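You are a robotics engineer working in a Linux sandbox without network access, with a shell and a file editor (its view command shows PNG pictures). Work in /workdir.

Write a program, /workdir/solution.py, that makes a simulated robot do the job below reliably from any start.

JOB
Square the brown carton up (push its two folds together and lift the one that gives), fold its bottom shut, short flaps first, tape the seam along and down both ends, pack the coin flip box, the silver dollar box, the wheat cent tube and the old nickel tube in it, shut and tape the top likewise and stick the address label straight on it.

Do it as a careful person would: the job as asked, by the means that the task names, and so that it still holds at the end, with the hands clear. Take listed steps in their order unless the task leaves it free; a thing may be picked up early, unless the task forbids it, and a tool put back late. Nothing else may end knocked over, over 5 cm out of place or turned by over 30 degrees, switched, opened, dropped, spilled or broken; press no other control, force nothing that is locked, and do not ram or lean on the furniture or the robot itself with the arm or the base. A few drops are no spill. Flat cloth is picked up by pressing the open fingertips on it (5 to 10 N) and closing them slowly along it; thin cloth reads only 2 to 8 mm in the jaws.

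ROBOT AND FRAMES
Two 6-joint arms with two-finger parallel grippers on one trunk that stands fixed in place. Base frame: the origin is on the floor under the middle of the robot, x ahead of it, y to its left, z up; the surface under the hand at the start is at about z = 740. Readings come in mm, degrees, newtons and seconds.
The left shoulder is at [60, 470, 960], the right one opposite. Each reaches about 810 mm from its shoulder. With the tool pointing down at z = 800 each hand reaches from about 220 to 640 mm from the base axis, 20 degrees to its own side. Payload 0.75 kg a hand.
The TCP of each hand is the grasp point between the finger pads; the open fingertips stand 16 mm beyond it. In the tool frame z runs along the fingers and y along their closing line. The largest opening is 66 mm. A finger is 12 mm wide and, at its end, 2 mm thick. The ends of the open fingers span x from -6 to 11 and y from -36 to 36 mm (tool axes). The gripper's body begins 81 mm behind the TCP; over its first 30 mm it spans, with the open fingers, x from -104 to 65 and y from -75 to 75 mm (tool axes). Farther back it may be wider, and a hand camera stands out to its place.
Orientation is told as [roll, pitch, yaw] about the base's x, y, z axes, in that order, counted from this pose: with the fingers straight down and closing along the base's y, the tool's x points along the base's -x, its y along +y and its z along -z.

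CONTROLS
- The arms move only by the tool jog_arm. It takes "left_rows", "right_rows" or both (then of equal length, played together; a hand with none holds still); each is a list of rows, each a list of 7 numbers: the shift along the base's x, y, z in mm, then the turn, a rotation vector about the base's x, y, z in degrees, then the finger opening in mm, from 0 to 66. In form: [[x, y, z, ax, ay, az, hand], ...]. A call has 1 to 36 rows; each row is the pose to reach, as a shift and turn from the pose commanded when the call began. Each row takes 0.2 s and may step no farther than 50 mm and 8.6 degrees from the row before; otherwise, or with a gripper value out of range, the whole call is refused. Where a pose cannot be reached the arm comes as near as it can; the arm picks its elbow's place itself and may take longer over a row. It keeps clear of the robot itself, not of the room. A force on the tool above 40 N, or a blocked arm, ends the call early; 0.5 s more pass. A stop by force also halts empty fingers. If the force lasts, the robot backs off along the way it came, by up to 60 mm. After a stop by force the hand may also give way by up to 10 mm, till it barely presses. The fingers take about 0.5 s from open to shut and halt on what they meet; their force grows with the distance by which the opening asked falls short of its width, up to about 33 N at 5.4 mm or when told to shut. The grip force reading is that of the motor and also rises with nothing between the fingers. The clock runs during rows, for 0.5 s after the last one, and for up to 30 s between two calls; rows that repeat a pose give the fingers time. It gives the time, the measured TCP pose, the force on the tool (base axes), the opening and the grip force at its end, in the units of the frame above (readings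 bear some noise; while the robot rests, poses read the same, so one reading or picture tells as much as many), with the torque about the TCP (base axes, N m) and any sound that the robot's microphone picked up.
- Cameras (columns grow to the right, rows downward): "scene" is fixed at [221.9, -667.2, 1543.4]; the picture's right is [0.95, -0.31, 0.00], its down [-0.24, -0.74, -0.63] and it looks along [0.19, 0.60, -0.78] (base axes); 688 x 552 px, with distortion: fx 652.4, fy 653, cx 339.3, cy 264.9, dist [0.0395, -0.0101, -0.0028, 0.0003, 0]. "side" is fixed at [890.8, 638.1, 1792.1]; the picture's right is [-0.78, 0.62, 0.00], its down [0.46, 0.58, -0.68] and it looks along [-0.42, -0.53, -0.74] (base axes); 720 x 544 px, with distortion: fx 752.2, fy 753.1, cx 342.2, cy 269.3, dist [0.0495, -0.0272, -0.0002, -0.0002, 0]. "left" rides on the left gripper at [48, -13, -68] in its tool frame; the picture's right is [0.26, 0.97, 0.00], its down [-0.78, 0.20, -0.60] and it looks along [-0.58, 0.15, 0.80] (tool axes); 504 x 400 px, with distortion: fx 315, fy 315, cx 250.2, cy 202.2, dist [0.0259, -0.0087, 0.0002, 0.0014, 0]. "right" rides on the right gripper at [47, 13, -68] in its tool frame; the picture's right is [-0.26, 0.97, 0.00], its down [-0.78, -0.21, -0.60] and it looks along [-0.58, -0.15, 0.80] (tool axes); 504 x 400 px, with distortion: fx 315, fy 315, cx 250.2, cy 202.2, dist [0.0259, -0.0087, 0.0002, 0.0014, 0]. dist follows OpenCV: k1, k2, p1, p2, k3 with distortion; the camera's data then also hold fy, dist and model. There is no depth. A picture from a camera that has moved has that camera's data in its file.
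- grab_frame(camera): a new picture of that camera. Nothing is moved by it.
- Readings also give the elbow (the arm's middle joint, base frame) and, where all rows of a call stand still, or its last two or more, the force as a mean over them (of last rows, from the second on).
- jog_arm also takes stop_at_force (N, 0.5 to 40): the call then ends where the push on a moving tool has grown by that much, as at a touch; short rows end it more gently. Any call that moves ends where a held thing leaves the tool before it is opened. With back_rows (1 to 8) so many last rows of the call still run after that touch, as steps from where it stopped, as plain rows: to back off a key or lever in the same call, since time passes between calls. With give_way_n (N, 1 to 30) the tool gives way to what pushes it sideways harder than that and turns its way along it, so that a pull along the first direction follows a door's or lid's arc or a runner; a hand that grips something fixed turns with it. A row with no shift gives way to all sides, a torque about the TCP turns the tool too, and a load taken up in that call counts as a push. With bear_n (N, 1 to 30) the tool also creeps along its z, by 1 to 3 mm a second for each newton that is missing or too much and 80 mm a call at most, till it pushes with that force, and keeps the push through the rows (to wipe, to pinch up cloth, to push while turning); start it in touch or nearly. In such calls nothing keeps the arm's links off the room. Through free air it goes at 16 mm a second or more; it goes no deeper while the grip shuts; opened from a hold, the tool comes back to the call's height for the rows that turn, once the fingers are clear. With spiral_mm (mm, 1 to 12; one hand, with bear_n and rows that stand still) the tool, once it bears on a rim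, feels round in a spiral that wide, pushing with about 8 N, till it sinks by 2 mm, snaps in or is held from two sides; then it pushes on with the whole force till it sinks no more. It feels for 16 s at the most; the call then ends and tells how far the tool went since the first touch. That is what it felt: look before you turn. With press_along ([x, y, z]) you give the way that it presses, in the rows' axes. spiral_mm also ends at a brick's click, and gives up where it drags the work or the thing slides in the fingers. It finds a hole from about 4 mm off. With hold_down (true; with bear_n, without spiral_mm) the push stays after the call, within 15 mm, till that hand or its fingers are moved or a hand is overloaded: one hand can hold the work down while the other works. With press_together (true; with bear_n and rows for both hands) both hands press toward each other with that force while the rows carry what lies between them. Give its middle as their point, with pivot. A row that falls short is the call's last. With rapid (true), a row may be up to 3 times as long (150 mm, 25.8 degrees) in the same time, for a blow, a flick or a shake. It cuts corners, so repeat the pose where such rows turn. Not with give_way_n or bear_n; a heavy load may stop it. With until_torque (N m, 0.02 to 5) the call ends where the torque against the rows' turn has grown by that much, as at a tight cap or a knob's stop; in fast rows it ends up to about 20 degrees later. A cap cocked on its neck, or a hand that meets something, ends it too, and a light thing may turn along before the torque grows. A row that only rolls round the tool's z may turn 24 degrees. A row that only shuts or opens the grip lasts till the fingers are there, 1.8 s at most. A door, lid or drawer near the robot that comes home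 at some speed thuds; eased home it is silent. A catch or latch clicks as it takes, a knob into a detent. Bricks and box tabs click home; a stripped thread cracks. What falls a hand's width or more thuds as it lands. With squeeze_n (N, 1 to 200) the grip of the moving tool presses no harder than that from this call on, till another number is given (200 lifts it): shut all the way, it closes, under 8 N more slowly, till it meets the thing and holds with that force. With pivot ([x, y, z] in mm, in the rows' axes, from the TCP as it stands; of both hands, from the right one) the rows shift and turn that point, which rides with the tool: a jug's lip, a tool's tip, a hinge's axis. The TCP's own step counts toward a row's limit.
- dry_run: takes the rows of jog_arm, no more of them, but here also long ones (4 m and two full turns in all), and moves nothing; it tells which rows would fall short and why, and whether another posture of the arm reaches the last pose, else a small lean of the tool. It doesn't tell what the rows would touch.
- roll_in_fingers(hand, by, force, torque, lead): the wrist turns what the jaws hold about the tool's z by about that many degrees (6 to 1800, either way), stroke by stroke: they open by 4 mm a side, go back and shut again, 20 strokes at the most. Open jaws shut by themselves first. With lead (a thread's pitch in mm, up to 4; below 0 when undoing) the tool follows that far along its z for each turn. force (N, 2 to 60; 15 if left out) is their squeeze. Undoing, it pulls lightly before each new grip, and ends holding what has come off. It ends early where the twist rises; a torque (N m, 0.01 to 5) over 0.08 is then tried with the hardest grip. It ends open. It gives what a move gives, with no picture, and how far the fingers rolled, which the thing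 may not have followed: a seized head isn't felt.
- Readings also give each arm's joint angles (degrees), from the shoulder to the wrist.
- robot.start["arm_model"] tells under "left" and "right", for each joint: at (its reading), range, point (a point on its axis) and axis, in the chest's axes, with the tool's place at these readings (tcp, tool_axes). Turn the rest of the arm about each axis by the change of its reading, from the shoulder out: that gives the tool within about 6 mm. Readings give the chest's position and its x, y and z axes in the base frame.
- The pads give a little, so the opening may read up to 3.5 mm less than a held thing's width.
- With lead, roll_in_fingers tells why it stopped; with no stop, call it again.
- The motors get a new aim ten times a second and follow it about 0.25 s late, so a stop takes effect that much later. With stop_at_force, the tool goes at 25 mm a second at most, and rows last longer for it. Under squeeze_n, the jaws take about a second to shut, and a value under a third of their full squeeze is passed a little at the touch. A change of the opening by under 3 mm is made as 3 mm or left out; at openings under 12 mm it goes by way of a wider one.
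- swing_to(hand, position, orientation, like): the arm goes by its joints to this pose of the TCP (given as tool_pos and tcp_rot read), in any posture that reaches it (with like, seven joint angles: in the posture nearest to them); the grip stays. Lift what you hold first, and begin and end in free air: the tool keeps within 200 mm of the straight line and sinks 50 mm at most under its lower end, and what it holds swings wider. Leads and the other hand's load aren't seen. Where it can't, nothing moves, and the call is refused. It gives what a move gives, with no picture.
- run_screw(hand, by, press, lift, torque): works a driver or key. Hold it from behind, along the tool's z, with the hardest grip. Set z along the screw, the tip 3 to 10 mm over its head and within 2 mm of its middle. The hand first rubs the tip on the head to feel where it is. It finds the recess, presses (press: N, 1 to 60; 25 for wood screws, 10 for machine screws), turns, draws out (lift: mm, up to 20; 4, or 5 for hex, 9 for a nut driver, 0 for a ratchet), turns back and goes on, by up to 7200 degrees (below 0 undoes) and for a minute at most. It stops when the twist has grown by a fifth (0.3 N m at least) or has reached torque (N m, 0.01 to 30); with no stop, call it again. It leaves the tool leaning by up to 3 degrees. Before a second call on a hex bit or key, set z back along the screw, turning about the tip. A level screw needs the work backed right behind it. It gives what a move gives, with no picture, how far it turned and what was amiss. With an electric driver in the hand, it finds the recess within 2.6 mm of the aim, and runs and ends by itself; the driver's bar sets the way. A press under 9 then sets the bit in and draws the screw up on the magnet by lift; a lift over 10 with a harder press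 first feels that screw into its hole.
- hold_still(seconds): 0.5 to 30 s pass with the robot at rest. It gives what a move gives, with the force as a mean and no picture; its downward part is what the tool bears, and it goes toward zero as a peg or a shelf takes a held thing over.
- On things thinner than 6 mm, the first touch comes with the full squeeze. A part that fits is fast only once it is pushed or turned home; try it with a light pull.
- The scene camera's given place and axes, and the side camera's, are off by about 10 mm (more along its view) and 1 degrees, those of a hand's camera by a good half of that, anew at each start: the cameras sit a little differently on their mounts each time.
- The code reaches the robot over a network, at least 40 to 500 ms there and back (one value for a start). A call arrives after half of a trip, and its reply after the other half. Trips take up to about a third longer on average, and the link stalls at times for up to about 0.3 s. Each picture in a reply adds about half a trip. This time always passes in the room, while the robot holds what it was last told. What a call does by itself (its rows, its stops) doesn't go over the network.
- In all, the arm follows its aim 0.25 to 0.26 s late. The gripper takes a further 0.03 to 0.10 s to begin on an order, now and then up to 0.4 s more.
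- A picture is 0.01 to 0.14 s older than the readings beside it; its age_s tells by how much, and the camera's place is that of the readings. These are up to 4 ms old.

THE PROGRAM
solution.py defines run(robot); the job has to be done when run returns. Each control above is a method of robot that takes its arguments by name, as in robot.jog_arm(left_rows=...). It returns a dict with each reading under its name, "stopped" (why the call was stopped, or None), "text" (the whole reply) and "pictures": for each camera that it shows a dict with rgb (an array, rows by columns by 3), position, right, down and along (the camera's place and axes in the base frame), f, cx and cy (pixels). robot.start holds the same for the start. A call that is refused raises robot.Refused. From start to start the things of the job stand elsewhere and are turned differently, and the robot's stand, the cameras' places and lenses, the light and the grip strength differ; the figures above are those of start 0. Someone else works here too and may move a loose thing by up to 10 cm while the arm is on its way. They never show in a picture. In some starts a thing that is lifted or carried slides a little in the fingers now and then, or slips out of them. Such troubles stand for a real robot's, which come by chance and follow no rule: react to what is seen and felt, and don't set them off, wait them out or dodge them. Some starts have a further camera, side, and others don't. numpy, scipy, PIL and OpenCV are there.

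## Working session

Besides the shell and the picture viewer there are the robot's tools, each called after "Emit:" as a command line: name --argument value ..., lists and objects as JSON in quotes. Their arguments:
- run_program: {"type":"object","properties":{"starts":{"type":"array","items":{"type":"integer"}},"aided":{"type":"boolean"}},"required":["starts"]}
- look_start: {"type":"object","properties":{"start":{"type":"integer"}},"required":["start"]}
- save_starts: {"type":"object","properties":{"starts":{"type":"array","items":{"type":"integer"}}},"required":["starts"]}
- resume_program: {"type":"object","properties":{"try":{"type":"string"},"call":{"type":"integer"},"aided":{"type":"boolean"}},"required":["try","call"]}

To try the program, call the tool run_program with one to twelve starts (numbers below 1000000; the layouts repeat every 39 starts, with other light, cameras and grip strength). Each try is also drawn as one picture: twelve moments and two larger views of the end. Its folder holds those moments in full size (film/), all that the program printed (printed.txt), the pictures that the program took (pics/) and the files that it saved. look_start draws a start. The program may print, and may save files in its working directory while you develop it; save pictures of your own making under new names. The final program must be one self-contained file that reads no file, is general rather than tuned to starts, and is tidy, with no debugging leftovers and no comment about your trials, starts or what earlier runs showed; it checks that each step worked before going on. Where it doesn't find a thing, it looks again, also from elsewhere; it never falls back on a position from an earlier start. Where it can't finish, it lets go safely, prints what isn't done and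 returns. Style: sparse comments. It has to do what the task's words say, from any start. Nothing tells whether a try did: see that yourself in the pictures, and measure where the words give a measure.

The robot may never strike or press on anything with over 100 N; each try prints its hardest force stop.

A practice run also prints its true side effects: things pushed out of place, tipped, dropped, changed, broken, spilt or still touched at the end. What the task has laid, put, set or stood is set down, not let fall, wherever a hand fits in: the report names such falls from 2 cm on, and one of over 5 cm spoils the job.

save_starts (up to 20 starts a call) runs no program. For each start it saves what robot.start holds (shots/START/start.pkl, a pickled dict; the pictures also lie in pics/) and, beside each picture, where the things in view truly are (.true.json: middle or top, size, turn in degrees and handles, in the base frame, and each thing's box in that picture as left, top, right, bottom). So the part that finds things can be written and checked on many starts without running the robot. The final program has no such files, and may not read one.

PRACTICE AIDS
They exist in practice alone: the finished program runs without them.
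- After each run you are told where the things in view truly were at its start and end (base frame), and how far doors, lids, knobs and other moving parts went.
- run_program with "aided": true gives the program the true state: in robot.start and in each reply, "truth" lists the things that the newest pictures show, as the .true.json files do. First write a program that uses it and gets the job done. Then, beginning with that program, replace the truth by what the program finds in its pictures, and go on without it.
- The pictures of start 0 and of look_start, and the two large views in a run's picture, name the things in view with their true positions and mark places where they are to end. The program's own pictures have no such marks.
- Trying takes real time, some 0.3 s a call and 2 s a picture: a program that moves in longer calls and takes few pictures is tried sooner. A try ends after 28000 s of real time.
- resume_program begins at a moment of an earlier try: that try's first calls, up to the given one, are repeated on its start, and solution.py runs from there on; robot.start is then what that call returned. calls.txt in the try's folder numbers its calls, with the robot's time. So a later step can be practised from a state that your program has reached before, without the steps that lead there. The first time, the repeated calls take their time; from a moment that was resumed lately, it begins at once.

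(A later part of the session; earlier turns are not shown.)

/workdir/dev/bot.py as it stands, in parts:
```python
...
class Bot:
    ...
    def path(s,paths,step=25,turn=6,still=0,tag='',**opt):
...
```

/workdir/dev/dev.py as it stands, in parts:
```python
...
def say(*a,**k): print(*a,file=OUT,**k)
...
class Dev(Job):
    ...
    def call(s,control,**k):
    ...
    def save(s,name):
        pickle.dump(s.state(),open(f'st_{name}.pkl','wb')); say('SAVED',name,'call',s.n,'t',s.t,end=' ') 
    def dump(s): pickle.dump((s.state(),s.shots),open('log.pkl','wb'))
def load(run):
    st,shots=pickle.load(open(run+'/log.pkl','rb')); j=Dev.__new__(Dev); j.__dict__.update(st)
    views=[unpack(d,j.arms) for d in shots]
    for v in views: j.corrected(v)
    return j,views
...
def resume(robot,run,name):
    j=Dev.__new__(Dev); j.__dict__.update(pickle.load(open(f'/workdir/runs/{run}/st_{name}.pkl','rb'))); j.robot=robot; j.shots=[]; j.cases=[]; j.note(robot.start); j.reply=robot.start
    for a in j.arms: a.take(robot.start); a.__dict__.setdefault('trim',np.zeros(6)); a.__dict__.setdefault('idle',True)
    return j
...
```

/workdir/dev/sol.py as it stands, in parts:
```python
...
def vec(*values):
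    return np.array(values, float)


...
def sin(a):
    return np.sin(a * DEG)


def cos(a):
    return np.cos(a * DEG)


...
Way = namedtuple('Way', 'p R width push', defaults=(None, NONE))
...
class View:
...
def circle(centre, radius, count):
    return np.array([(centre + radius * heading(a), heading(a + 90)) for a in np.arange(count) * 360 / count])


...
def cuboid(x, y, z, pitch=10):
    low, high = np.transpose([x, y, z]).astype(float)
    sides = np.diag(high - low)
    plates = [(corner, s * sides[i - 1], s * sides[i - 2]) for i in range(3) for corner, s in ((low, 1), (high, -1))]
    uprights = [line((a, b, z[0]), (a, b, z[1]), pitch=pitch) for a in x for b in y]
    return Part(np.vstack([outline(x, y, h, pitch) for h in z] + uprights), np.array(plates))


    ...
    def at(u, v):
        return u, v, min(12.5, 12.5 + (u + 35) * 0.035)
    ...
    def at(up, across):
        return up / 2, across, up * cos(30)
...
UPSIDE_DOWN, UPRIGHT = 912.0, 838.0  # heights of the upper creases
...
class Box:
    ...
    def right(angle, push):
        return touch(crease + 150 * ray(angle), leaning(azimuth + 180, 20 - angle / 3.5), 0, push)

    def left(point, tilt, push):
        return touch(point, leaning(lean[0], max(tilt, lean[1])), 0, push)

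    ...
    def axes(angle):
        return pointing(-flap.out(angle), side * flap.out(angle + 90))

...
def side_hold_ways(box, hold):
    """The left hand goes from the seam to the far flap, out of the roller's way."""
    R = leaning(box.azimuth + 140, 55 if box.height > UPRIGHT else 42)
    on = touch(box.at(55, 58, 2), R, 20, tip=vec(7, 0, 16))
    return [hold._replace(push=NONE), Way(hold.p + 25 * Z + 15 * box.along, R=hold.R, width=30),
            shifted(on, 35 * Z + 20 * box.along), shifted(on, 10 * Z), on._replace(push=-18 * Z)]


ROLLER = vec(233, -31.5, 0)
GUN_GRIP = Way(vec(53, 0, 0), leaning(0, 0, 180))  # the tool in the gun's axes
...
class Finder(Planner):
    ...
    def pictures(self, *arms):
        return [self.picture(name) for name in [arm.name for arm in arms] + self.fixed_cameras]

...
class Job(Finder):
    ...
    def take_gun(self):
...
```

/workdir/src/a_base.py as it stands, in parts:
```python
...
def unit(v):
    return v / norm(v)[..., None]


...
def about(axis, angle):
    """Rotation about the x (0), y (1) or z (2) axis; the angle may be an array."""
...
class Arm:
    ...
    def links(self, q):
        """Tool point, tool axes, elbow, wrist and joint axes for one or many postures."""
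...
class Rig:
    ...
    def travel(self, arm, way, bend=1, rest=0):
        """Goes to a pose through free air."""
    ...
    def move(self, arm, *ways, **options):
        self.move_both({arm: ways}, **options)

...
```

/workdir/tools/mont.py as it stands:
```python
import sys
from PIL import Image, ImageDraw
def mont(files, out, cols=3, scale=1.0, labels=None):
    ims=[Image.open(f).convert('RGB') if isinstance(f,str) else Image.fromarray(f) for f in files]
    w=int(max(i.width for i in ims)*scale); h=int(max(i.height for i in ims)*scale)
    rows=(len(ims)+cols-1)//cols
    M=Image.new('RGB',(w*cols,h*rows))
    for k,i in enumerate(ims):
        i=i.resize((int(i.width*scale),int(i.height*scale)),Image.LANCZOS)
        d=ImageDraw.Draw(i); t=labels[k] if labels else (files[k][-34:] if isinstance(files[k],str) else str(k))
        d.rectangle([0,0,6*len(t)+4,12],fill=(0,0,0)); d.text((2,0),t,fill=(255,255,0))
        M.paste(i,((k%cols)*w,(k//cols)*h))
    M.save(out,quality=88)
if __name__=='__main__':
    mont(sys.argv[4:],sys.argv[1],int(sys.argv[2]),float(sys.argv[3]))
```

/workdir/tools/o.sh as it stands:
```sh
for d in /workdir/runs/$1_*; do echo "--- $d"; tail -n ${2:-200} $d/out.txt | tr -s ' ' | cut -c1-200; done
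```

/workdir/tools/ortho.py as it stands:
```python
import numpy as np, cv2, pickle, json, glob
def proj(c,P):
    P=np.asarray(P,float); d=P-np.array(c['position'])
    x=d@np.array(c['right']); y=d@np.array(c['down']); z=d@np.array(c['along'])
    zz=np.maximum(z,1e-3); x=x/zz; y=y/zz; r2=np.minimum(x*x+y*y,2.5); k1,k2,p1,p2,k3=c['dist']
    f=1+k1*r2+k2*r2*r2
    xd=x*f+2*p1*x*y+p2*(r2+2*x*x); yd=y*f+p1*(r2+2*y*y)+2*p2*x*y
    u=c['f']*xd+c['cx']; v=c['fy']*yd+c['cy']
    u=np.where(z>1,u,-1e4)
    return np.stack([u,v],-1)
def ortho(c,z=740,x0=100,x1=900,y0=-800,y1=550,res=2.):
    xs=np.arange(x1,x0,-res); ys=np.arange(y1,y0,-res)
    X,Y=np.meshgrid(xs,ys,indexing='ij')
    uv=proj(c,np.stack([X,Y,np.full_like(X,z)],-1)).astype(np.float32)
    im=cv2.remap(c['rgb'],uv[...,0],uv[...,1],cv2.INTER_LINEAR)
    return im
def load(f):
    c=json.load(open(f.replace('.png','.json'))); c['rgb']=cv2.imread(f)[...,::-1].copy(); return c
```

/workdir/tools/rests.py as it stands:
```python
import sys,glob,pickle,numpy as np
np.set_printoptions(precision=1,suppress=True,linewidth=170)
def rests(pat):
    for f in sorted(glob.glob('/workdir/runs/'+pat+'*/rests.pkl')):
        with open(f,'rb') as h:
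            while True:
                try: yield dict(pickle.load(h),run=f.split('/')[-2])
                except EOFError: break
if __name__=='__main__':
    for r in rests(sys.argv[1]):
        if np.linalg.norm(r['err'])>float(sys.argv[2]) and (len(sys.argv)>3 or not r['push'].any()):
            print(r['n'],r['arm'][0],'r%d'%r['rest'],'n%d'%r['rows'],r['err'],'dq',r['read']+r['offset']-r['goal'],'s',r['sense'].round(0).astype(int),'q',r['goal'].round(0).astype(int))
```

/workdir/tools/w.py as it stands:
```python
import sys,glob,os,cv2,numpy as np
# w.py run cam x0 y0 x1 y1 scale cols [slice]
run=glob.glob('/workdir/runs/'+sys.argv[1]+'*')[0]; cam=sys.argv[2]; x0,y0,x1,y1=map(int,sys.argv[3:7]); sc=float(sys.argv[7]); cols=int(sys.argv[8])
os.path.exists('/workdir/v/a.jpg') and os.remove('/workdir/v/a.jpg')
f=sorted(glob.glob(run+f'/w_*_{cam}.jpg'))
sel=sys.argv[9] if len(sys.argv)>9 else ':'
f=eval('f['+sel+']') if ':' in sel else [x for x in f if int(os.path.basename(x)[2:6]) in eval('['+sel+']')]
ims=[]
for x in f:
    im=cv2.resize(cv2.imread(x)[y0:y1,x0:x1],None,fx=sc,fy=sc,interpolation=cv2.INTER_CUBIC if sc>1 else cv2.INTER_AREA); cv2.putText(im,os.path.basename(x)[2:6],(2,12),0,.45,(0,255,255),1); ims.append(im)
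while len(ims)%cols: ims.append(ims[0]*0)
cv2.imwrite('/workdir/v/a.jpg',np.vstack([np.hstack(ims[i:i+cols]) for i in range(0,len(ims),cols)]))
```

```bash
cd /workdir; cat > /tmp/g.py <<'E'
import sys; sys.path.insert(0,'/workdir/tools'); sys.path.insert(0,'/workdir/dev')
import os; os.chdir('/tmp')
from dev import *
from rests import rests
for run in sys.argv[1:]:
    j,views=load('/workdir/runs/'+run)
    for v in views:
        t=[t for t in v.truth or [] if t['name']=='red tape gun']
        if t and v.postures[j.right][1]<30:
            t=t[0]; p,R=j.right.links(v.postures[j.right][0]+j.right.offset)[:2]
            G=R@GUN_GRIP.R.T; o=p-G@GUN_GRIP.p
            print(v.n,v.name,'handle',(vec(*np.reshape(t['handles'],-1))-o)@G,'centre',(vec(*t['centre'])-o)@G,t['yaw'],t['tilt'])
        elif t and v.name=='right':
            t=t[0]; print(v.n,'lying',(vec(*t['centre'])-np.reshape(t['handles'],-1))@about(2,t['yaw']),t['handles'])
    for r in rests(run):
        if r['held']: print(r['n'],r['err'],r['push'][:3],(r['read']+r['offset']-r['goal']))
E
python3 /tmp/g.py 074_start0 076_start0; ls runs/076_start0/pics | tail -8
```

```text
186 lying [93.3 16.9  0. ] [[379.0, -621.0, 769.0]]
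192 right handle [-0.5 -2.2  1.1] centre [93.7 15.2 -1.4] 17.0 2
193 scene handle [ 0.5 -2.5  1.1] centre [93.7 15.2 -1.4] 17.0 2
194 side handle [ 0.5 -2.5  1.1] centre [93.7 15.2 -1.4] 17.0 2
199 right handle [-7.3 -0.5 -2.6] centre [86.6 16.5 -6.7] 119.0 92
200 scene handle [-7.3 -0.5 -2.6] centre [86.6 16.5 -6.7] 119.0 92
201 side handle [-7.3 -0.5 -2.6] centre [86.6 16.5 -6.7] 119.0 92
191 [ 0.2  1.5 -3.5] [0. 0. 3.] [ 0.2  0.5  0.   0.1  0.  -0.1]
195 [  3.4  -2.3 -10.2] [0. 0. 0.] [-0.   1.   0.3 -1.1  0.2 -0.2]
197 [-1.  -0.1 -6.5] [0. 0. 0.] [ 0.   0.1  0.7  0.   0.2 -0.6]
198 [-0.2  0.2 -0.4] [0.  0.  2.5] [-0.   0.  -0.  -0.2  0.  -0.4]
203 [-2.7  3.6 -8.2] [-1.1  1.7 -3.5] [ 0.4  0.5  0.4 -0.6  0.1  1.6]
207 [ 7.4 -4.2 -1.2] [ 3.3 -5.   2.5] [-0.8  0.   0.1  0.2 -0.   1.8]
208 [-0.8  0.6 -4.8] [0.  0.  2.5] [0.1 0.4 0.1 0.1 0.  0.8]
210 [-0.6 -0.7 -2.7] [0.  0.  2.5] [-0.1 -0.   0.3 -0.2  0.   0.1]
213 [  5.   -2.2 -10.1] [0. 0. 0.] [-0.2  0.8  0.4 -0.8  0.1 -0.5]
215 [-1.7  0.4 -3.4] [0. 0. 0.] [ 0.2  0.2  0.4 -0.6 -0.1  0. ]
216 [-0.2 -0.7  0.1] [0. 0. 0.] [-0.1 -0.1  0.2  0.1 -0.4  0.3]
217 [-1.4 -0.4 -0.7] [0. 0. 0.] [-0.1 -0.   0.2  0.1 -0.1  0.3]
471 lying [93.2 17.5  0. ] [[380.0, -620.0, 769.0]]
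473 lying [93.2 17.5  0. ] [[380.0, -620.0, 769.0]]
478 lying [93.2 17.5  0. ] [[380.0, -620.0, 769.0]]
484 right handle [ 0.5 -2.8  4.3] centre [94.1 16.3 -3.6] 20.0 5
485 scene handle [ 0.5 -2.8  4.3] centre [93.8 15.4 -2.6] 20.0 5
486 side handle [ 0.5 -2.8  4.3] centre [93.8 15.4 -2.6] 20.0 5
491 right handle [-6.8 -0.8 -1.3] centre [85.7 16.6 -8.6] 121.0 94
492 scene handle [-6.8 -0.8 -1.3] centre [85.7 16.6 -8.6] 121.0 94
493 side handle [-6.8 -0.8 -1.3] centre [85.7 16.6 -8.6] 121.0 94
483 [-0.7  1.1 -3.4] [0. 0. 3.] [-0.1  0.3  0.3  0.3 -0.  -0.5]
487 [ 2.9 -2.1 -9.4] [0. 0. 0.] [-0.   0.9  0.2 -0.6  0.4 -1.1]
489 [-1.1 -0.  -6.5] [0. 0. 0.] [ 0.   0.2  0.5 -0.2  0.4 -0.6]
490 [-1.2  0.4 -1. ] [0.  0.  2.5] [ 0.  -0.2  0.3 -0.1  0.2 -0.3]
495 [-3.7  4.5 -7.3] [-1.3  1.5 -3.5] [0.7 0.5 0.3 0.  0.4 0.9]
499 [13.5 -4.8 30.3] [ 3.8 -4.6  2.5] [ -1.3  -2.1  -0.4  -0.4  -2.6 -13. ]
538_side.json
538_side.png
543_right.json
543_right.png
544_scene.json
544_scene.png
545_side.json
545_side.png
```

View /workdir/runs/076_start0/film/11_1121s.png

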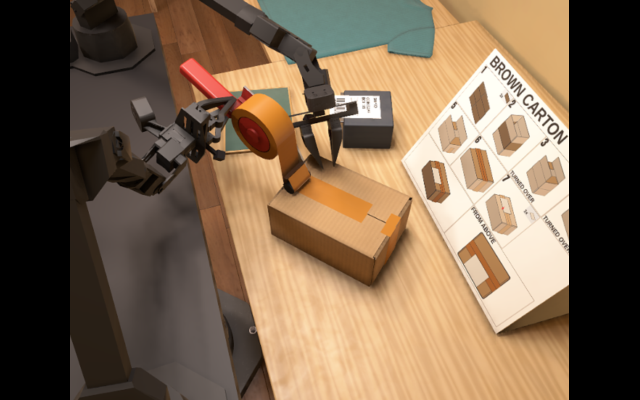

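```bash
cd /workdir; cat > dev/tapex.py <<'E'
from dev import *
def coords(j,p): b=j.box; d=p-b.at(0,0,2); return vec(d@b.along,d@b.across,d[2])
def roller_way(j,along,up,angle,ahead=0,below=0):
    box,grip=j.box,j.gun_grip
    u = box.along * cos(angle) + Z * sin(angle)
    G = np.stack([u, np.cross(u, box.across), -box.across], 1)
    lever, force = G @ (ROLLER - grip.p), ahead * box.along - below * Z
    torque = np.cross(lever, force) + np.cross(G @ (vec(100, 18, 0) - grip.p), 2.5 * Z)
    return Way(box.at(along, 0, up + 2) - lever, G @ grip.R, 0, np.r_[force + 2.5 * Z, torque])
def step(j,row,look=True,**k):
    j.heard=''; j.move(j.right,roller_way(j,*row),step=6,turn=3,rest=1,**k); h=j.heard
    p,R=j.right.pose; G=R@j.gun_grip.R.T; m=p+G@(ROLLER-j.gun_grip.p); b=j.box; tr=''
    al=np.degrees(np.arctan2(G[2,0],G[:,0]@b.along)); F=vec(*j.last['right_contact_force'])
    if look:
        n=j.n; r=j.call('grab_frame',camera='side'); cv2.imwrite(f'w_{n:04d}_side.jpg',r['pictures']['side']['rgb'][...,::-1]); T={t['name']:t for t in r['truth']}
        t=T.get('red tape gun')
        if t:
            H=np.reshape(t['handles'],-1); u=unit(vec(*t['centre'])-H); a=np.degrees(np.arctan2(u[2],u@b.along))+10.5
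            y=np.cross(u,b.across); y=unit(y); x=u*cos(10.5)-y*sin(10.5); y=np.cross(x,b.across)
            tr=f"true {coords(j,H+233*x-31.5*y)} a{np.degrees(np.arctan2(x[2],x@b.along)):.0f}"
        tr+=' '+' '.join('%.0f'%T[k]['now'] for k in T if k.endswith(('top' if b.height==UPRIGHT else 'bottom')+' flap'))
    say(f'#{j.n}',row,coords(j,m),f'a{al:.0f} F({F@b.along:.0f},{F[2]:.0f})',tr,h)
E
cat > solution.py <<'E'
import sys; sys.path.insert(0,'/workdir/dev')
from tapex import *
def run(robot):
    j=resume(robot,'076_start0','10'); j.take_gun()
    j.travel(j.right,roller_way(j,-190,50,-55),-1); j.move(j.right,roller_way(j,-190,50,-55)); down=-39
    step(j,(-155,down,-55)); j.save('g')
    try:
      for row in ((-126, down, -55), (-126, down, -55, 6), (-126, -15, -55, 6), (-126, 0, -55, 4, -2),
         (-126, 12, -55, 2, -2), (-124, 26, -58), (-106, 26, -65), (-106, 14, -65), (-106, 14, -65, 0, 6),(-90, 14, -66, 2, 6),
         (-60, 14, -68, 2, 6), (20, 14, -70, 2, 6)): step(j,row)
      j.move(j.left, *side_hold_ways(j.box, j.left.way), step=12, rest=2)
      for row in ((60, 14, -85, 0, 6), (100, 14, -105, 0, 6), (108, 14, -110, 0, 5), (118, 16, -115, 0, 2), (132, 12, -128),(132, -5, -146)): step(j,row)
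    finally: j.dump()
E
```

```text
(no output)
```

Emit:
resume_program --try "076_start0" --call 469 --aided true

```text
start 0: the program ran to its end; ended at 1134 s after 60 calls; force stops 0; side effects: swap carton back top is still touched; tape gun is still touched; picture: runs/077_start0/film.png
truly, at the start (base frame, mm): brown carton middle [442.0, -169.0, 742.0], turned -94.0 degrees; coin flip box middle [390.0, 138.0, 768.0], turned -101.0 degrees; brown carton inside top [400.0, -166.0, 818.0], turned -94.0 degrees; silver dollar box middle [300.0, 156.0, 761.0], turned -101.0 degrees; wheat cent tube middle [376.0, 288.0, 762.0], turned -101.0 degrees; old nickel tube middle [364.0, 229.0, 762.0], turned -101.0 degrees; address label middle [564.0, 96.0, 815.0], turned -111.0 degrees; goods board middle [360.0, 207.0, 744.0], turned -101.0 degrees; brown carton left bottom flap middle [362.0, -129.0, 748.0], turned to 0.0 degrees (shut 90.0, open 0.0); brown carton front bottom flap middle [356.0, -164.0, 742.0], turned to 0.0 degrees (shut 90.0, open 0.0); brown carton left wall middle [444.0, -134.0, 748.0], turned to 2.0 degrees (shut 90.0, open 0.0); brown carton back bottom flap middle [347.0, -313.0, 751.0], turned to 0.0 degrees (shut 90.0, open 0.0); brown carton back wall middle [433.0, -319.0, 751.0], turned to 178.0 degrees (shut 90.0, open 0.0); label feeder middle [588.0, 87.0, 777.0], turned -111.0 degrees; brown carton left top flap middle [526.0, -139.0, 748.0], turned to 0.0 degrees (shut 90.0, open 0.0); brown carton right bottom flap middle [348.0, -349.0, 744.0], turned to -0.0 degrees (shut 90.0, open 0.0)
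truly, at the end (base frame, mm): brown carton middle [372.0, -214.0, 790.0], turned 130.0 degrees; coin flip box middle [454.0, -148.0, 763.0], turned 37.0 degrees; silver dollar box middle [456.0, -146.0, 796.0], turned -142.0 degrees; old nickel tube middle [490.0, -186.0, 761.0], turned -50.0 degrees; address label middle [564.0, 96.0, 815.0], turned -111.0 degrees; brown carton right top flap middle [384.0, -108.0, 834.0], turned to 90.0 degrees (shut 90.0, open 0.0); brown carton back top flap middle [460.0, -139.0, 838.0], turned to 90.3 degrees (shut 90.0, open 0.0); red tape gun middle [301.0, -4.0, 969.0], turned -53.0 degrees; brown carton back wall middle [489.0, -115.0, 790.0], turned to 90.7 degrees (shut 90.0, open 0.0); brown carton right wall middle [359.0, -78.0, 790.0], turned to 89.3 degrees (shut 90.0, open 0.0); brown carton right bottom flap middle [384.0, -108.0, 745.0], turned to 89.7 degrees (shut 90.0, open 0.0); brown carton front top flap middle [391.0, -199.0, 867.0], turned to 39.4 degrees (shut 90.0, open 0.0); brown carton left top flap middle [478.0, -221.0, 834.0], turned to 90.0 degrees (shut 90.0, open 0.0); brown carton front bottom flap middle [401.0, -190.0, 742.0], turned to 90.0 degrees (shut 90.0, open 0.0); brown carton left bottom flap middle [478.0, -222.0, 745.0], turned to 89.7 degrees (shut 90.0, open 0.0); brown carton left wall middle [502.0, -251.0, 790.0], turned to 89.3 degrees (shut 90.0, open 0.0)
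truly, parts that move: brown carton left bottom flap turns from 90 (shut) to 0 (open) degrees: 0 at the start, 0 to 89.9 on the way, 89.7 at the end; brown carton front bottom flap turns from 90 (shut) to 0 (open) degrees: 0 at the start, 0 to 90.3 on the way, 90 at the end; brown carton left wall turns from 90 (shut) to 0 (open) degrees: 2 at the start, 2 to 89.5 on the way, 89.3 at the end; brown carton back bottom flap turns from 90 (shut) to 0 (open) degrees: 0 at the start, 0 to 90 on the way, 90 at the end; brown carton back wall turns from 90 (shut) to 0 (open) degrees: 178 at the start, 90.5 to 178 on the way, 90.7 at the end; brown carton left top flap turns from 90 (shut) to 0 (open) degrees: 0 at the start, -1.2 to 139.6 on the way, 90 at the end; brown carton right bottom flap turns from 90 (shut) to 0 (open) degrees: -0 at the start, -0 to 89.9 on the way, 89.7 at the end; brown carton right top flap turns from 90 (shut) to 0 (open) degrees: -0 at the start, -0 to 139.9 on the way, 90 at the end
```

```bash
cd /workdir; sh tools/o.sh 077 50; python3 tools/w.py 077 side 150 120 510 400 1.1 3 4:19:2
```

```text
--- /workdir/runs/077_start0
#475 gun [ 374.7 -618.3 17.6] m41 err 
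#480 gun [ 378.3 -617. 19. ] m34 err [-1.7 3. 2. ] 
#492 (-155, -39, -55) [-156.7 -1.5 -41.1] a-56 F(-0,-2) true [-160.2 29.9 -39. ] a-56 90 90 90 90 
SAVED g call 492 t 1085.7 #494 (-126, -39, -55) [-127.4 -2. -44.1] a-55 F(-4,-9) true [-130.6 30.9 -41. ] a-56 90 90 90 90 
#496 (-126, -39, -55, 6) [-126.5 -1.6 -45.7] a-56 F(-8,-8) true [-132.5 30.5 -46.1] a-58 90 90 90 90 
#498 (-126, -15, -55, 6) [-125.6 -1.4 -26.3] a-57 F(-7,-10) true [-130.8 30.5 -26. ] a-59 90 90 90 90 
#500 (-126, 0, -55, 4, -2) [-125.5 -1.1 -9.1] a-57 F(-4,-9) true [-130.9 28.7 -9.3] a-58 90 90 90 90 
#502 (-126, 12, -55, 2, -2) [-115.5 -0.2 9.6] a-54 F(-1,-8) true [-121.3 31.7 9.7] a-55 90 90 90 90 
#504 (-124, 26, -58) [-124.9 -1. 20.8] a-58 F(-3,-8) true [-130. 30.4 22.7] a-59 90 90 90 90 
#506 (-106, 26, -65) [-105.8 -2.1 20.9] a-65 F(-4,-8) true [-111.9 29.2 22.1] a-66 90 90 90 90 
#508 (-106, 14, -65) [-106.8 -0.4 13.2] a-65 F(-1,-1) true [-112.7 30.3 14.6] a-67 90 90 90 90 
#510 (-106, 14, -65, 0, 6) [-104.1 -2.2 11.7] a-64 F(-2,1) true [-107.8 29.9 14.4] a-65 90 90 90 90 
#512 (-90, 14, -66, 2, 6) [-79.7 -2.5 11.2] a-64 F(-2,-4) true [-82.6 29.5 14.5] a-65 90 90 90 90 
#514 (-60, 14, -68, 2, 6) [-49.4 -2.5 11.5] a-66 F(-2,-2) true [-53.2 29.2 13.3] a-67 90 90 90 90 
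#516 (20, 14, -70, 2, 6) [29.5 -3.1 11.8] a-68 F(-2,-3) true [26.6 27.8 14.4] a-69 90 90 90 90 
#519 (60, 14, -85, 0, 6) [54.1 -1.3 11.6] a-85 F(-2,1) true [51.9 27.8 14.6] a-86 90 90 53 90 
#521 (100, 14, -105, 0, 6) [68.2 0.9 11.7] a-109 F(-7,3) true [55.4 22.8 16.7] a-113 90 90 53 90 
#523 (108, 14, -110, 0, 5) [72.8 -0. 10.6] a-114 F(-8,-1) true [57. 20.7 17.3] a-119 90 90 53 90 
#525 (118, 16, -115, 0, 2) [78.3 0.3 11.1] a-119 F(-9,-4) true [59.2 21.3 19.8] a-125 90 90 53 90 
#527 (132, 12, -128) [92.5 4.4 17.5] a-131 F(-11,1) true [82.5 5.5 22.6] a-134 90 90 47 90 
#529 (132, -5, -146) [112. 4.2 9.5] a-150 F(-7,4) true [89.2 -0.5 36.5] a-160 90 90 39 90 
```

View /workdir/v/a.jpg

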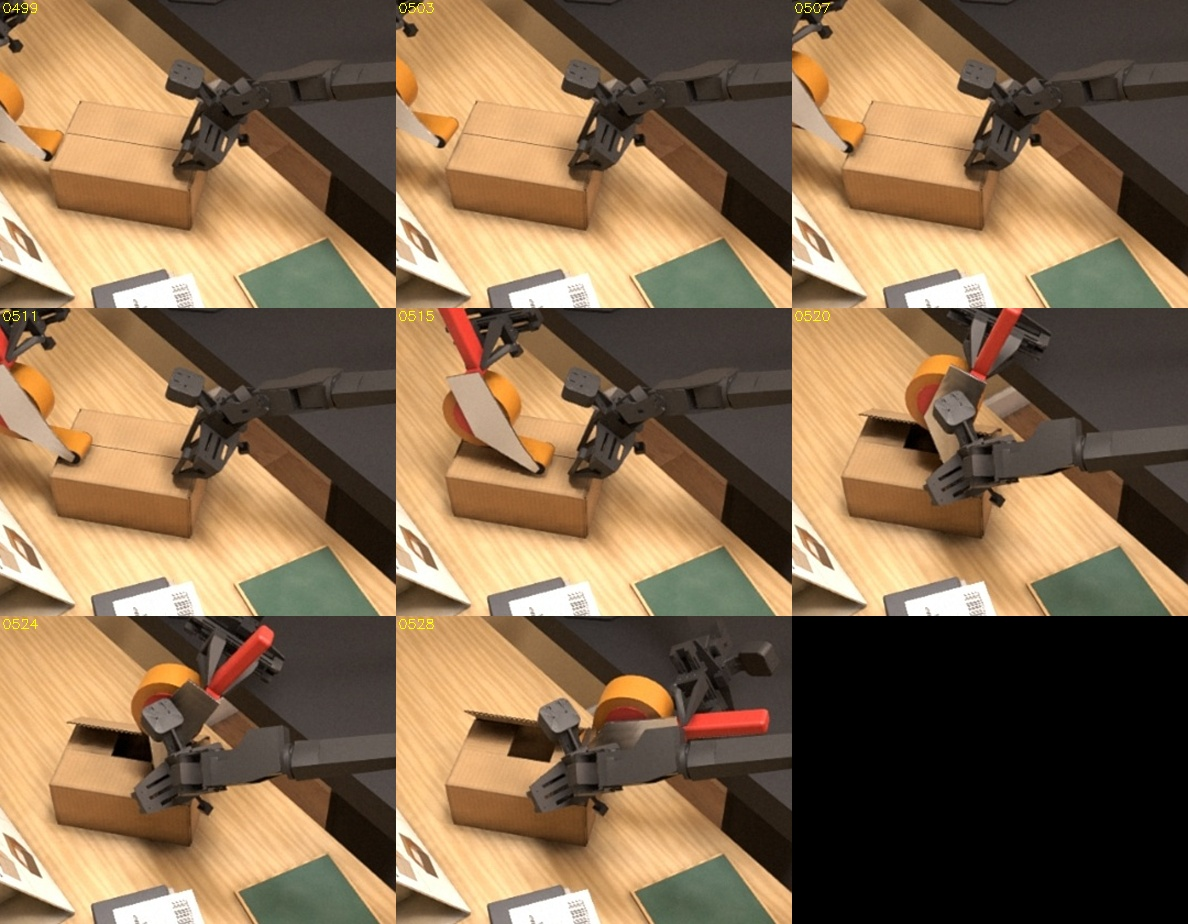

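```bash
cd /workdir; python3 /tmp/g.py 077_start0 | grep handle; python3 - <<'E'
import sys; sys.path.insert(0,'/workdir/tools'); sys.path.insert(0,'/workdir/dev')
import os; os.chdir('/tmp')
from dev import *
from mont import mont
j,views=load('/workdir/runs/076_start0')
V=[v for v in views if v.n in(484,485,486,491,492,493)]
mont([v.rgb for v in V],'/workdir/v/a.jpg',3,.62,[str(v.n) for v in V])
E
```

```text
484 right handle [-0.3 -2.5  3.8] centre [93.1 15.6 -4.2] 20.0 5
485 scene handle [-0.3 -2.5  3.8] centre [93.1 15.6 -4.2] 20.0 5
486 side handle [-0.3 -2.5  3.8] centre [93.1 15.6 -4.2] 20.0 5
```

View /workdir/v/a.jpg

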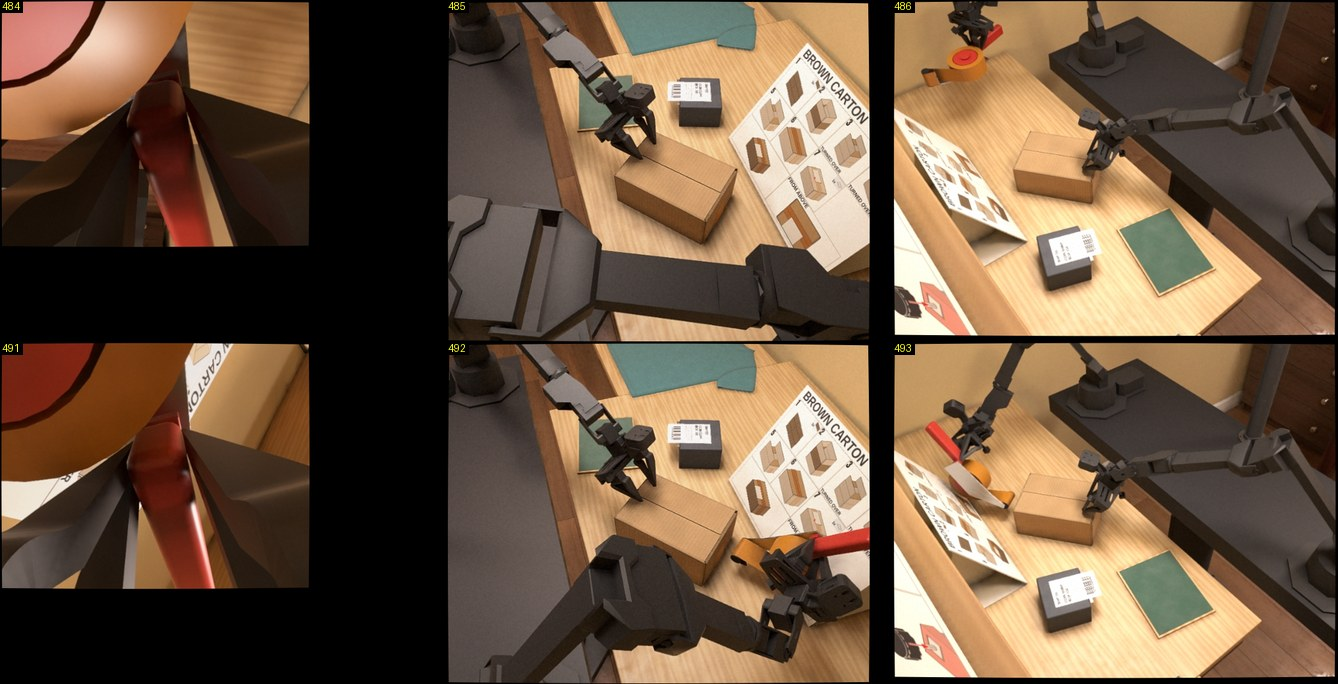

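```bash
cd /workdir; cat > /tmp/g2.py <<'E'
import sys; sys.path.insert(0,'/workdir/tools'); sys.path.insert(0,'/workdir/dev')
import os; os.chdir('/tmp')
from dev import *
from mont import mont
ims=[]
for run,n,dx,dz,pitch in (('074_start0',192,0,1.1,1.7),('076_start0',484,.5,4.3,4.7),('076_start0',491,.5,4.3,4.7),('074_start0',199,0,1.1,2.3)):
    j,views=load('/workdir/runs/'+run); v=[v for v in views if v.n==n][0]
    p,R=j.right.links(v.postures[j.right][0]+j.right.offset)[:2]
    G=R@GUN_GRIP.R.T@about(1,pitch); o=p-G@GUN_GRIP.p+G@vec(dx,0,dz-53*sin(pitch))
    hub=vec(128,24,25)
    dots=np.vstack([cuboid((-55,73),(-10,10),(-14,14),3).dots,circle(hub,55,120),circle(hub,38,100)])
    y=(dots[:,0]@G.T+o-v.eye)@(v.axes@v.K.T); im=cv2.resize(v.rgb,None,fx=1.3,fy=1.3)
    for u in y[y[:,2]>5]: cv2.circle(im,tuple(np.int32(u[:2]/u[2]*1.3).tolist()),1,(0,255,0),-1)
    ims.append(im); print(v.postures[j.right][1])
mont(ims,'/workdir/v/a.jpg',2,1)
E
python3 /tmp/g2.py; cat tools/gunview.py | head -30
```

```text
21.8
21.8
21.8
21.8
import sys,pickle; sys.path[:0]=['/workdir/dev','/workdir/tools']
from kin import *
from ortho import *
log=[e for e in pickle.load(open('runs/016_start0/log.pkl','rb')) if e['kind']=='pic']
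def truecam(e):
    c=dict(e['pic']); h=e['cam']; L=e['last']
    p0,R0=np.array(L[h+'_tool_pos']),rpy(L[h+'_tcp_rot']); p1,R1=fk(h,e['q'][h]); T=R1@R0.T
    c['position']=p1+T@(np.array(c['position'])-p0)
    for k in('right','down','along'): c[k]=T@np.array(c[k])
    return c
u=V(np.cos(16*D),np.sin(16*D),0); v=np.cross([0,0,1],u); H=V(379,-621,0)
outs=[]
for i,z,rng in((0,792,(-80,270,-50,100)),(1,792,(90,270,-50,70)),(1,742,(90,270,-50,70))):
    c=truecam(log[i]); res=.25 if i else .35
    U,W=np.meshgrid(np.arange(rng[0],rng[1],res),np.arange(rng[3],rng[2],-res))
    P=H+U[...,None]*u+W[...,None]*v+V(0,0,z); uv=proj(c,P).astype(np.float32)
    im=cv2.remap(c['rgb'],uv[...,0],uv[...,1],cv2.INTER_CUBIC)[...,::-1].copy()
    for x in range(rng[0]//20*20,rng[1],20):
        X=int((x-rng[0])/res); cv2.line(im,(X,0),(X,2000),(0,255,0),1); cv2.putText(im,str(x),(X+2,12),0,.4,(255,255,255))
    for y in range(rng[2]//20*20,rng[3],20):
        Y=int((rng[3]-y)/res); cv2.line(im,(0,Y),(2000,Y),(0,255,0),1); cv2.putText(im,str(y),(2,Y-2),0,.4,(255,255,255))
    outs.append(im)
b=np.hstack(outs[1:]); a=np.zeros((outs[0].shape[0],b.shape[1],3),np.uint8); a[:,:outs[0].shape[1]]=outs[0]
z=cv2.resize(log[2]['pic']['rgb'][30:140,230:340,::-1],(428,428),interpolation=cv2.INTER_CUBIC); a[:428,-428:]=z
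cv2.imwrite('v/a.jpg',np.vstack([a,b]))
```

View /workdir/v/a.jpg

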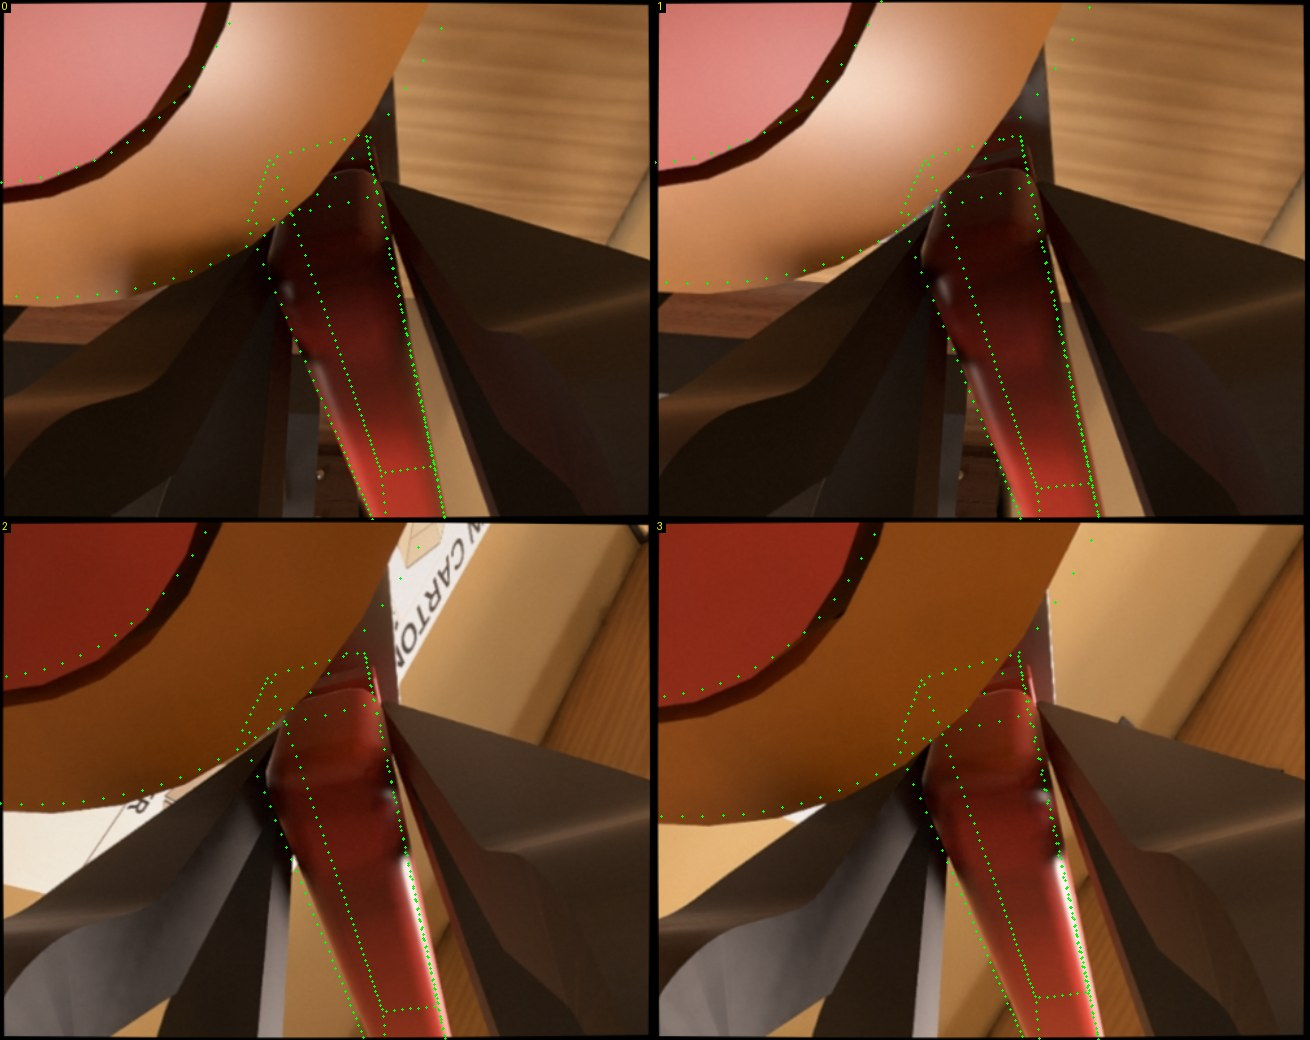

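```bash
cd /workdir; cat > solution.py <<'E'
import sys; sys.path.insert(0,'/workdir/dev')
from tapex import *
def run(robot):
    j=resume(robot,'076_start0','10'); j.take_gun()
    j.travel(j.right,roller_way(j,-190,50,-55),-1)
    for row in ((-190,50,-55),(-140,50,-55),(-80,60,-70),(-40,60,-90),(-155,40,-55)):
        step(j,row); j.pictures(j.left)
    j.dump()
E
```

```text
(no output)
```

Emit:
resume_program --try "076_start0" --call 469 --aided true

```text
start 0: the program ran to its end; ended at 1105 s after 46 calls; force stops 0; side effects: swap carton back top is still touched; swap carton front top is still touched; tape gun is still touched; picture: runs/078_start0/film.png
truly, at the start (base frame, mm): brown carton middle [442.0, -169.0, 742.0], turned -94.0 degrees; coin flip box middle [390.0, 138.0, 768.0], turned -101.0 degrees; brown carton inside top [400.0, -166.0, 818.0], turned -94.0 degrees; silver dollar box middle [300.0, 156.0, 761.0], turned -101.0 degrees; wheat cent tube middle [376.0, 288.0, 762.0], turned -101.0 degrees; old nickel tube middle [364.0, 229.0, 762.0], turned -101.0 degrees; address label middle [564.0, 96.0, 815.0], turned -111.0 degrees; goods board middle [360.0, 207.0, 744.0], turned -101.0 degrees; brown carton left bottom flap middle [362.0, -129.0, 748.0], turned to 0.0 degrees (shut 90.0, open 0.0); brown carton front bottom flap middle [356.0, -164.0, 742.0], turned to 0.0 degrees (shut 90.0, open 0.0); brown carton left wall middle [444.0, -134.0, 748.0], turned to 2.0 degrees (shut 90.0, open 0.0); brown carton back bottom flap middle [347.0, -313.0, 751.0], turned to 0.0 degrees (shut 90.0, open 0.0); brown carton back wall middle [433.0, -319.0, 751.0], turned to 178.0 degrees (shut 90.0,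 open 0.0); label feeder middle [588.0, 87.0, 777.0], turned -111.0 degrees; brown carton left top flap middle [526.0, -139.0, 748.0], turned to 0.0 degrees (shut 90.0, open 0.0); brown carton right bottom flap middle [348.0, -349.0, 744.0], turned to -0.0 degrees (shut 90.0, open 0.0)
truly, at the end (base frame, mm): brown carton middle [372.0, -214.0, 790.0], turned 130.0 degrees; address label middle [564.0, 96.0, 815.0], turned -111.0 degrees; brown carton right top flap middle [384.0, -108.0, 834.0], turned to 90.1 degrees (shut 90.0, open 0.0); red tape gun middle [605.0, -374.0, 966.0], turned 120.0 degrees; brown carton right wall middle [359.0, -79.0, 790.0], turned to 89.3 degrees (shut 90.0, open 0.0); brown carton back top flap middle [460.0, -139.0, 838.0], turned to 90.3 degrees (shut 90.0, open 0.0); brown carton front top flap middle [401.0, -190.0, 838.0], turned to 90.3 degrees (shut 90.0, open 0.0); brown carton back wall middle [489.0, -115.0, 790.0], turned to 90.7 degrees (shut 90.0, open 0.0); brown carton left top flap middle [477.0, -221.0, 834.0], turned to 90.1 degrees (shut 90.0, open 0.0); brown carton left wall middle [502.0, -250.0, 790.0], turned to 89.3 degrees (shut 90.0, open 0.0); carton leaflet middle [716.0, -247.0, 873.0], turned -92.0 degrees; label feeder middle [588.0, 87.0, 777.0], turned -111.0 degrees; goods board middle [360.0, 207.0, 744.0], turned -101.0 degrees
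truly, parts that move: brown carton left bottom flap turns from 90 (shut) to 0 (open) degrees: 0 at the start, 0 to 0 on the way, 0 at the end; brown carton front bottom flap turns from 90 (shut) to 0 (open) degrees: 0 at the start, 0 to 0 on the way, 0 at the end; brown carton left wall turns from 90 (shut) to 0 (open) degrees: 2 at the start, 2 to 89.5 on the way, 89.3 at the end; brown carton back bottom flap turns from 90 (shut) to 0 (open) degrees: 0 at the start, 0 to 0 on the way, 0 at the end; brown carton back wall turns from 90 (shut) to 0 (open) degrees: 178 at the start, 90.5 to 178 on the way, 90.7 at the end; brown carton left top flap turns from 90 (shut) to 0 (open) degrees: 0 at the start, 0 to 90.1 on the way, 90.1 at the end; brown carton right bottom flap turns from 90 (shut) to 0 (open) degrees: -0 at the start, -0 to -0 on the way, -0 at the end; brown carton right top flap turns from 90 (shut) to 0 (open) degrees: 90.1 at the start, 90.1 to 90.1 on the way, 90.1 at the end
```

```bash
cd /workdir; sh tools/o.sh 078 6; python3 - <<'E'
import sys; sys.path.insert(0,'/workdir/tools'); sys.path.insert(0,'/workdir/dev')
import os; os.chdir('/tmp')
from dev import *
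from mont import mont
j,views=load('/workdir/runs/078_start0')
L=[v for v in views if v.name=='left' and v.n>490][:4]; S=[v for v in views if v.name=='scene' and v.n>490][:4]
mont([v.rgb[:,80:420] for v in L]+[v.rgb[130:530,330:670] for v in S],'/workdir/v/a.jpg',4,1,[str(v.n) for v in L+S])
E
```

```text
--- /workdir/runs/078_start0
#480 gun [ 377.4 -617.4 19.2] m34 err [-2.6 2.6 2.2] 
#491 (-190, 50, -55) [-190.2 -2.1 44.2] a-55 F(3,-3) true [-196.1 18.5 48.9] a-56 90 90 90 90 
#496 (-140, 50, -55) [-140.3 -2.2 43.9] a-55 F(-5,-8) true [-145.7 18.4 48.9] a-56 90 90 90 90 
#501 (-80, 60, -70) [-79.7 -1. 55. ] a-70 F(-4,-6) true [-83.8 19.9 60.9] a-70 90 90 90 90 
#506 (-40, 60, -90) [-39.4 -1.3 54.6] a-90 F(-1,-7) true [-42.4 17.9 60.6] a-90 90 90 90 90 
#512 (-155, 40, -55) [-155. -1.7 36.8] a-56 F(4,-2) true [-156.6 18.9 39.2] a-56 90 90 90 90 
```

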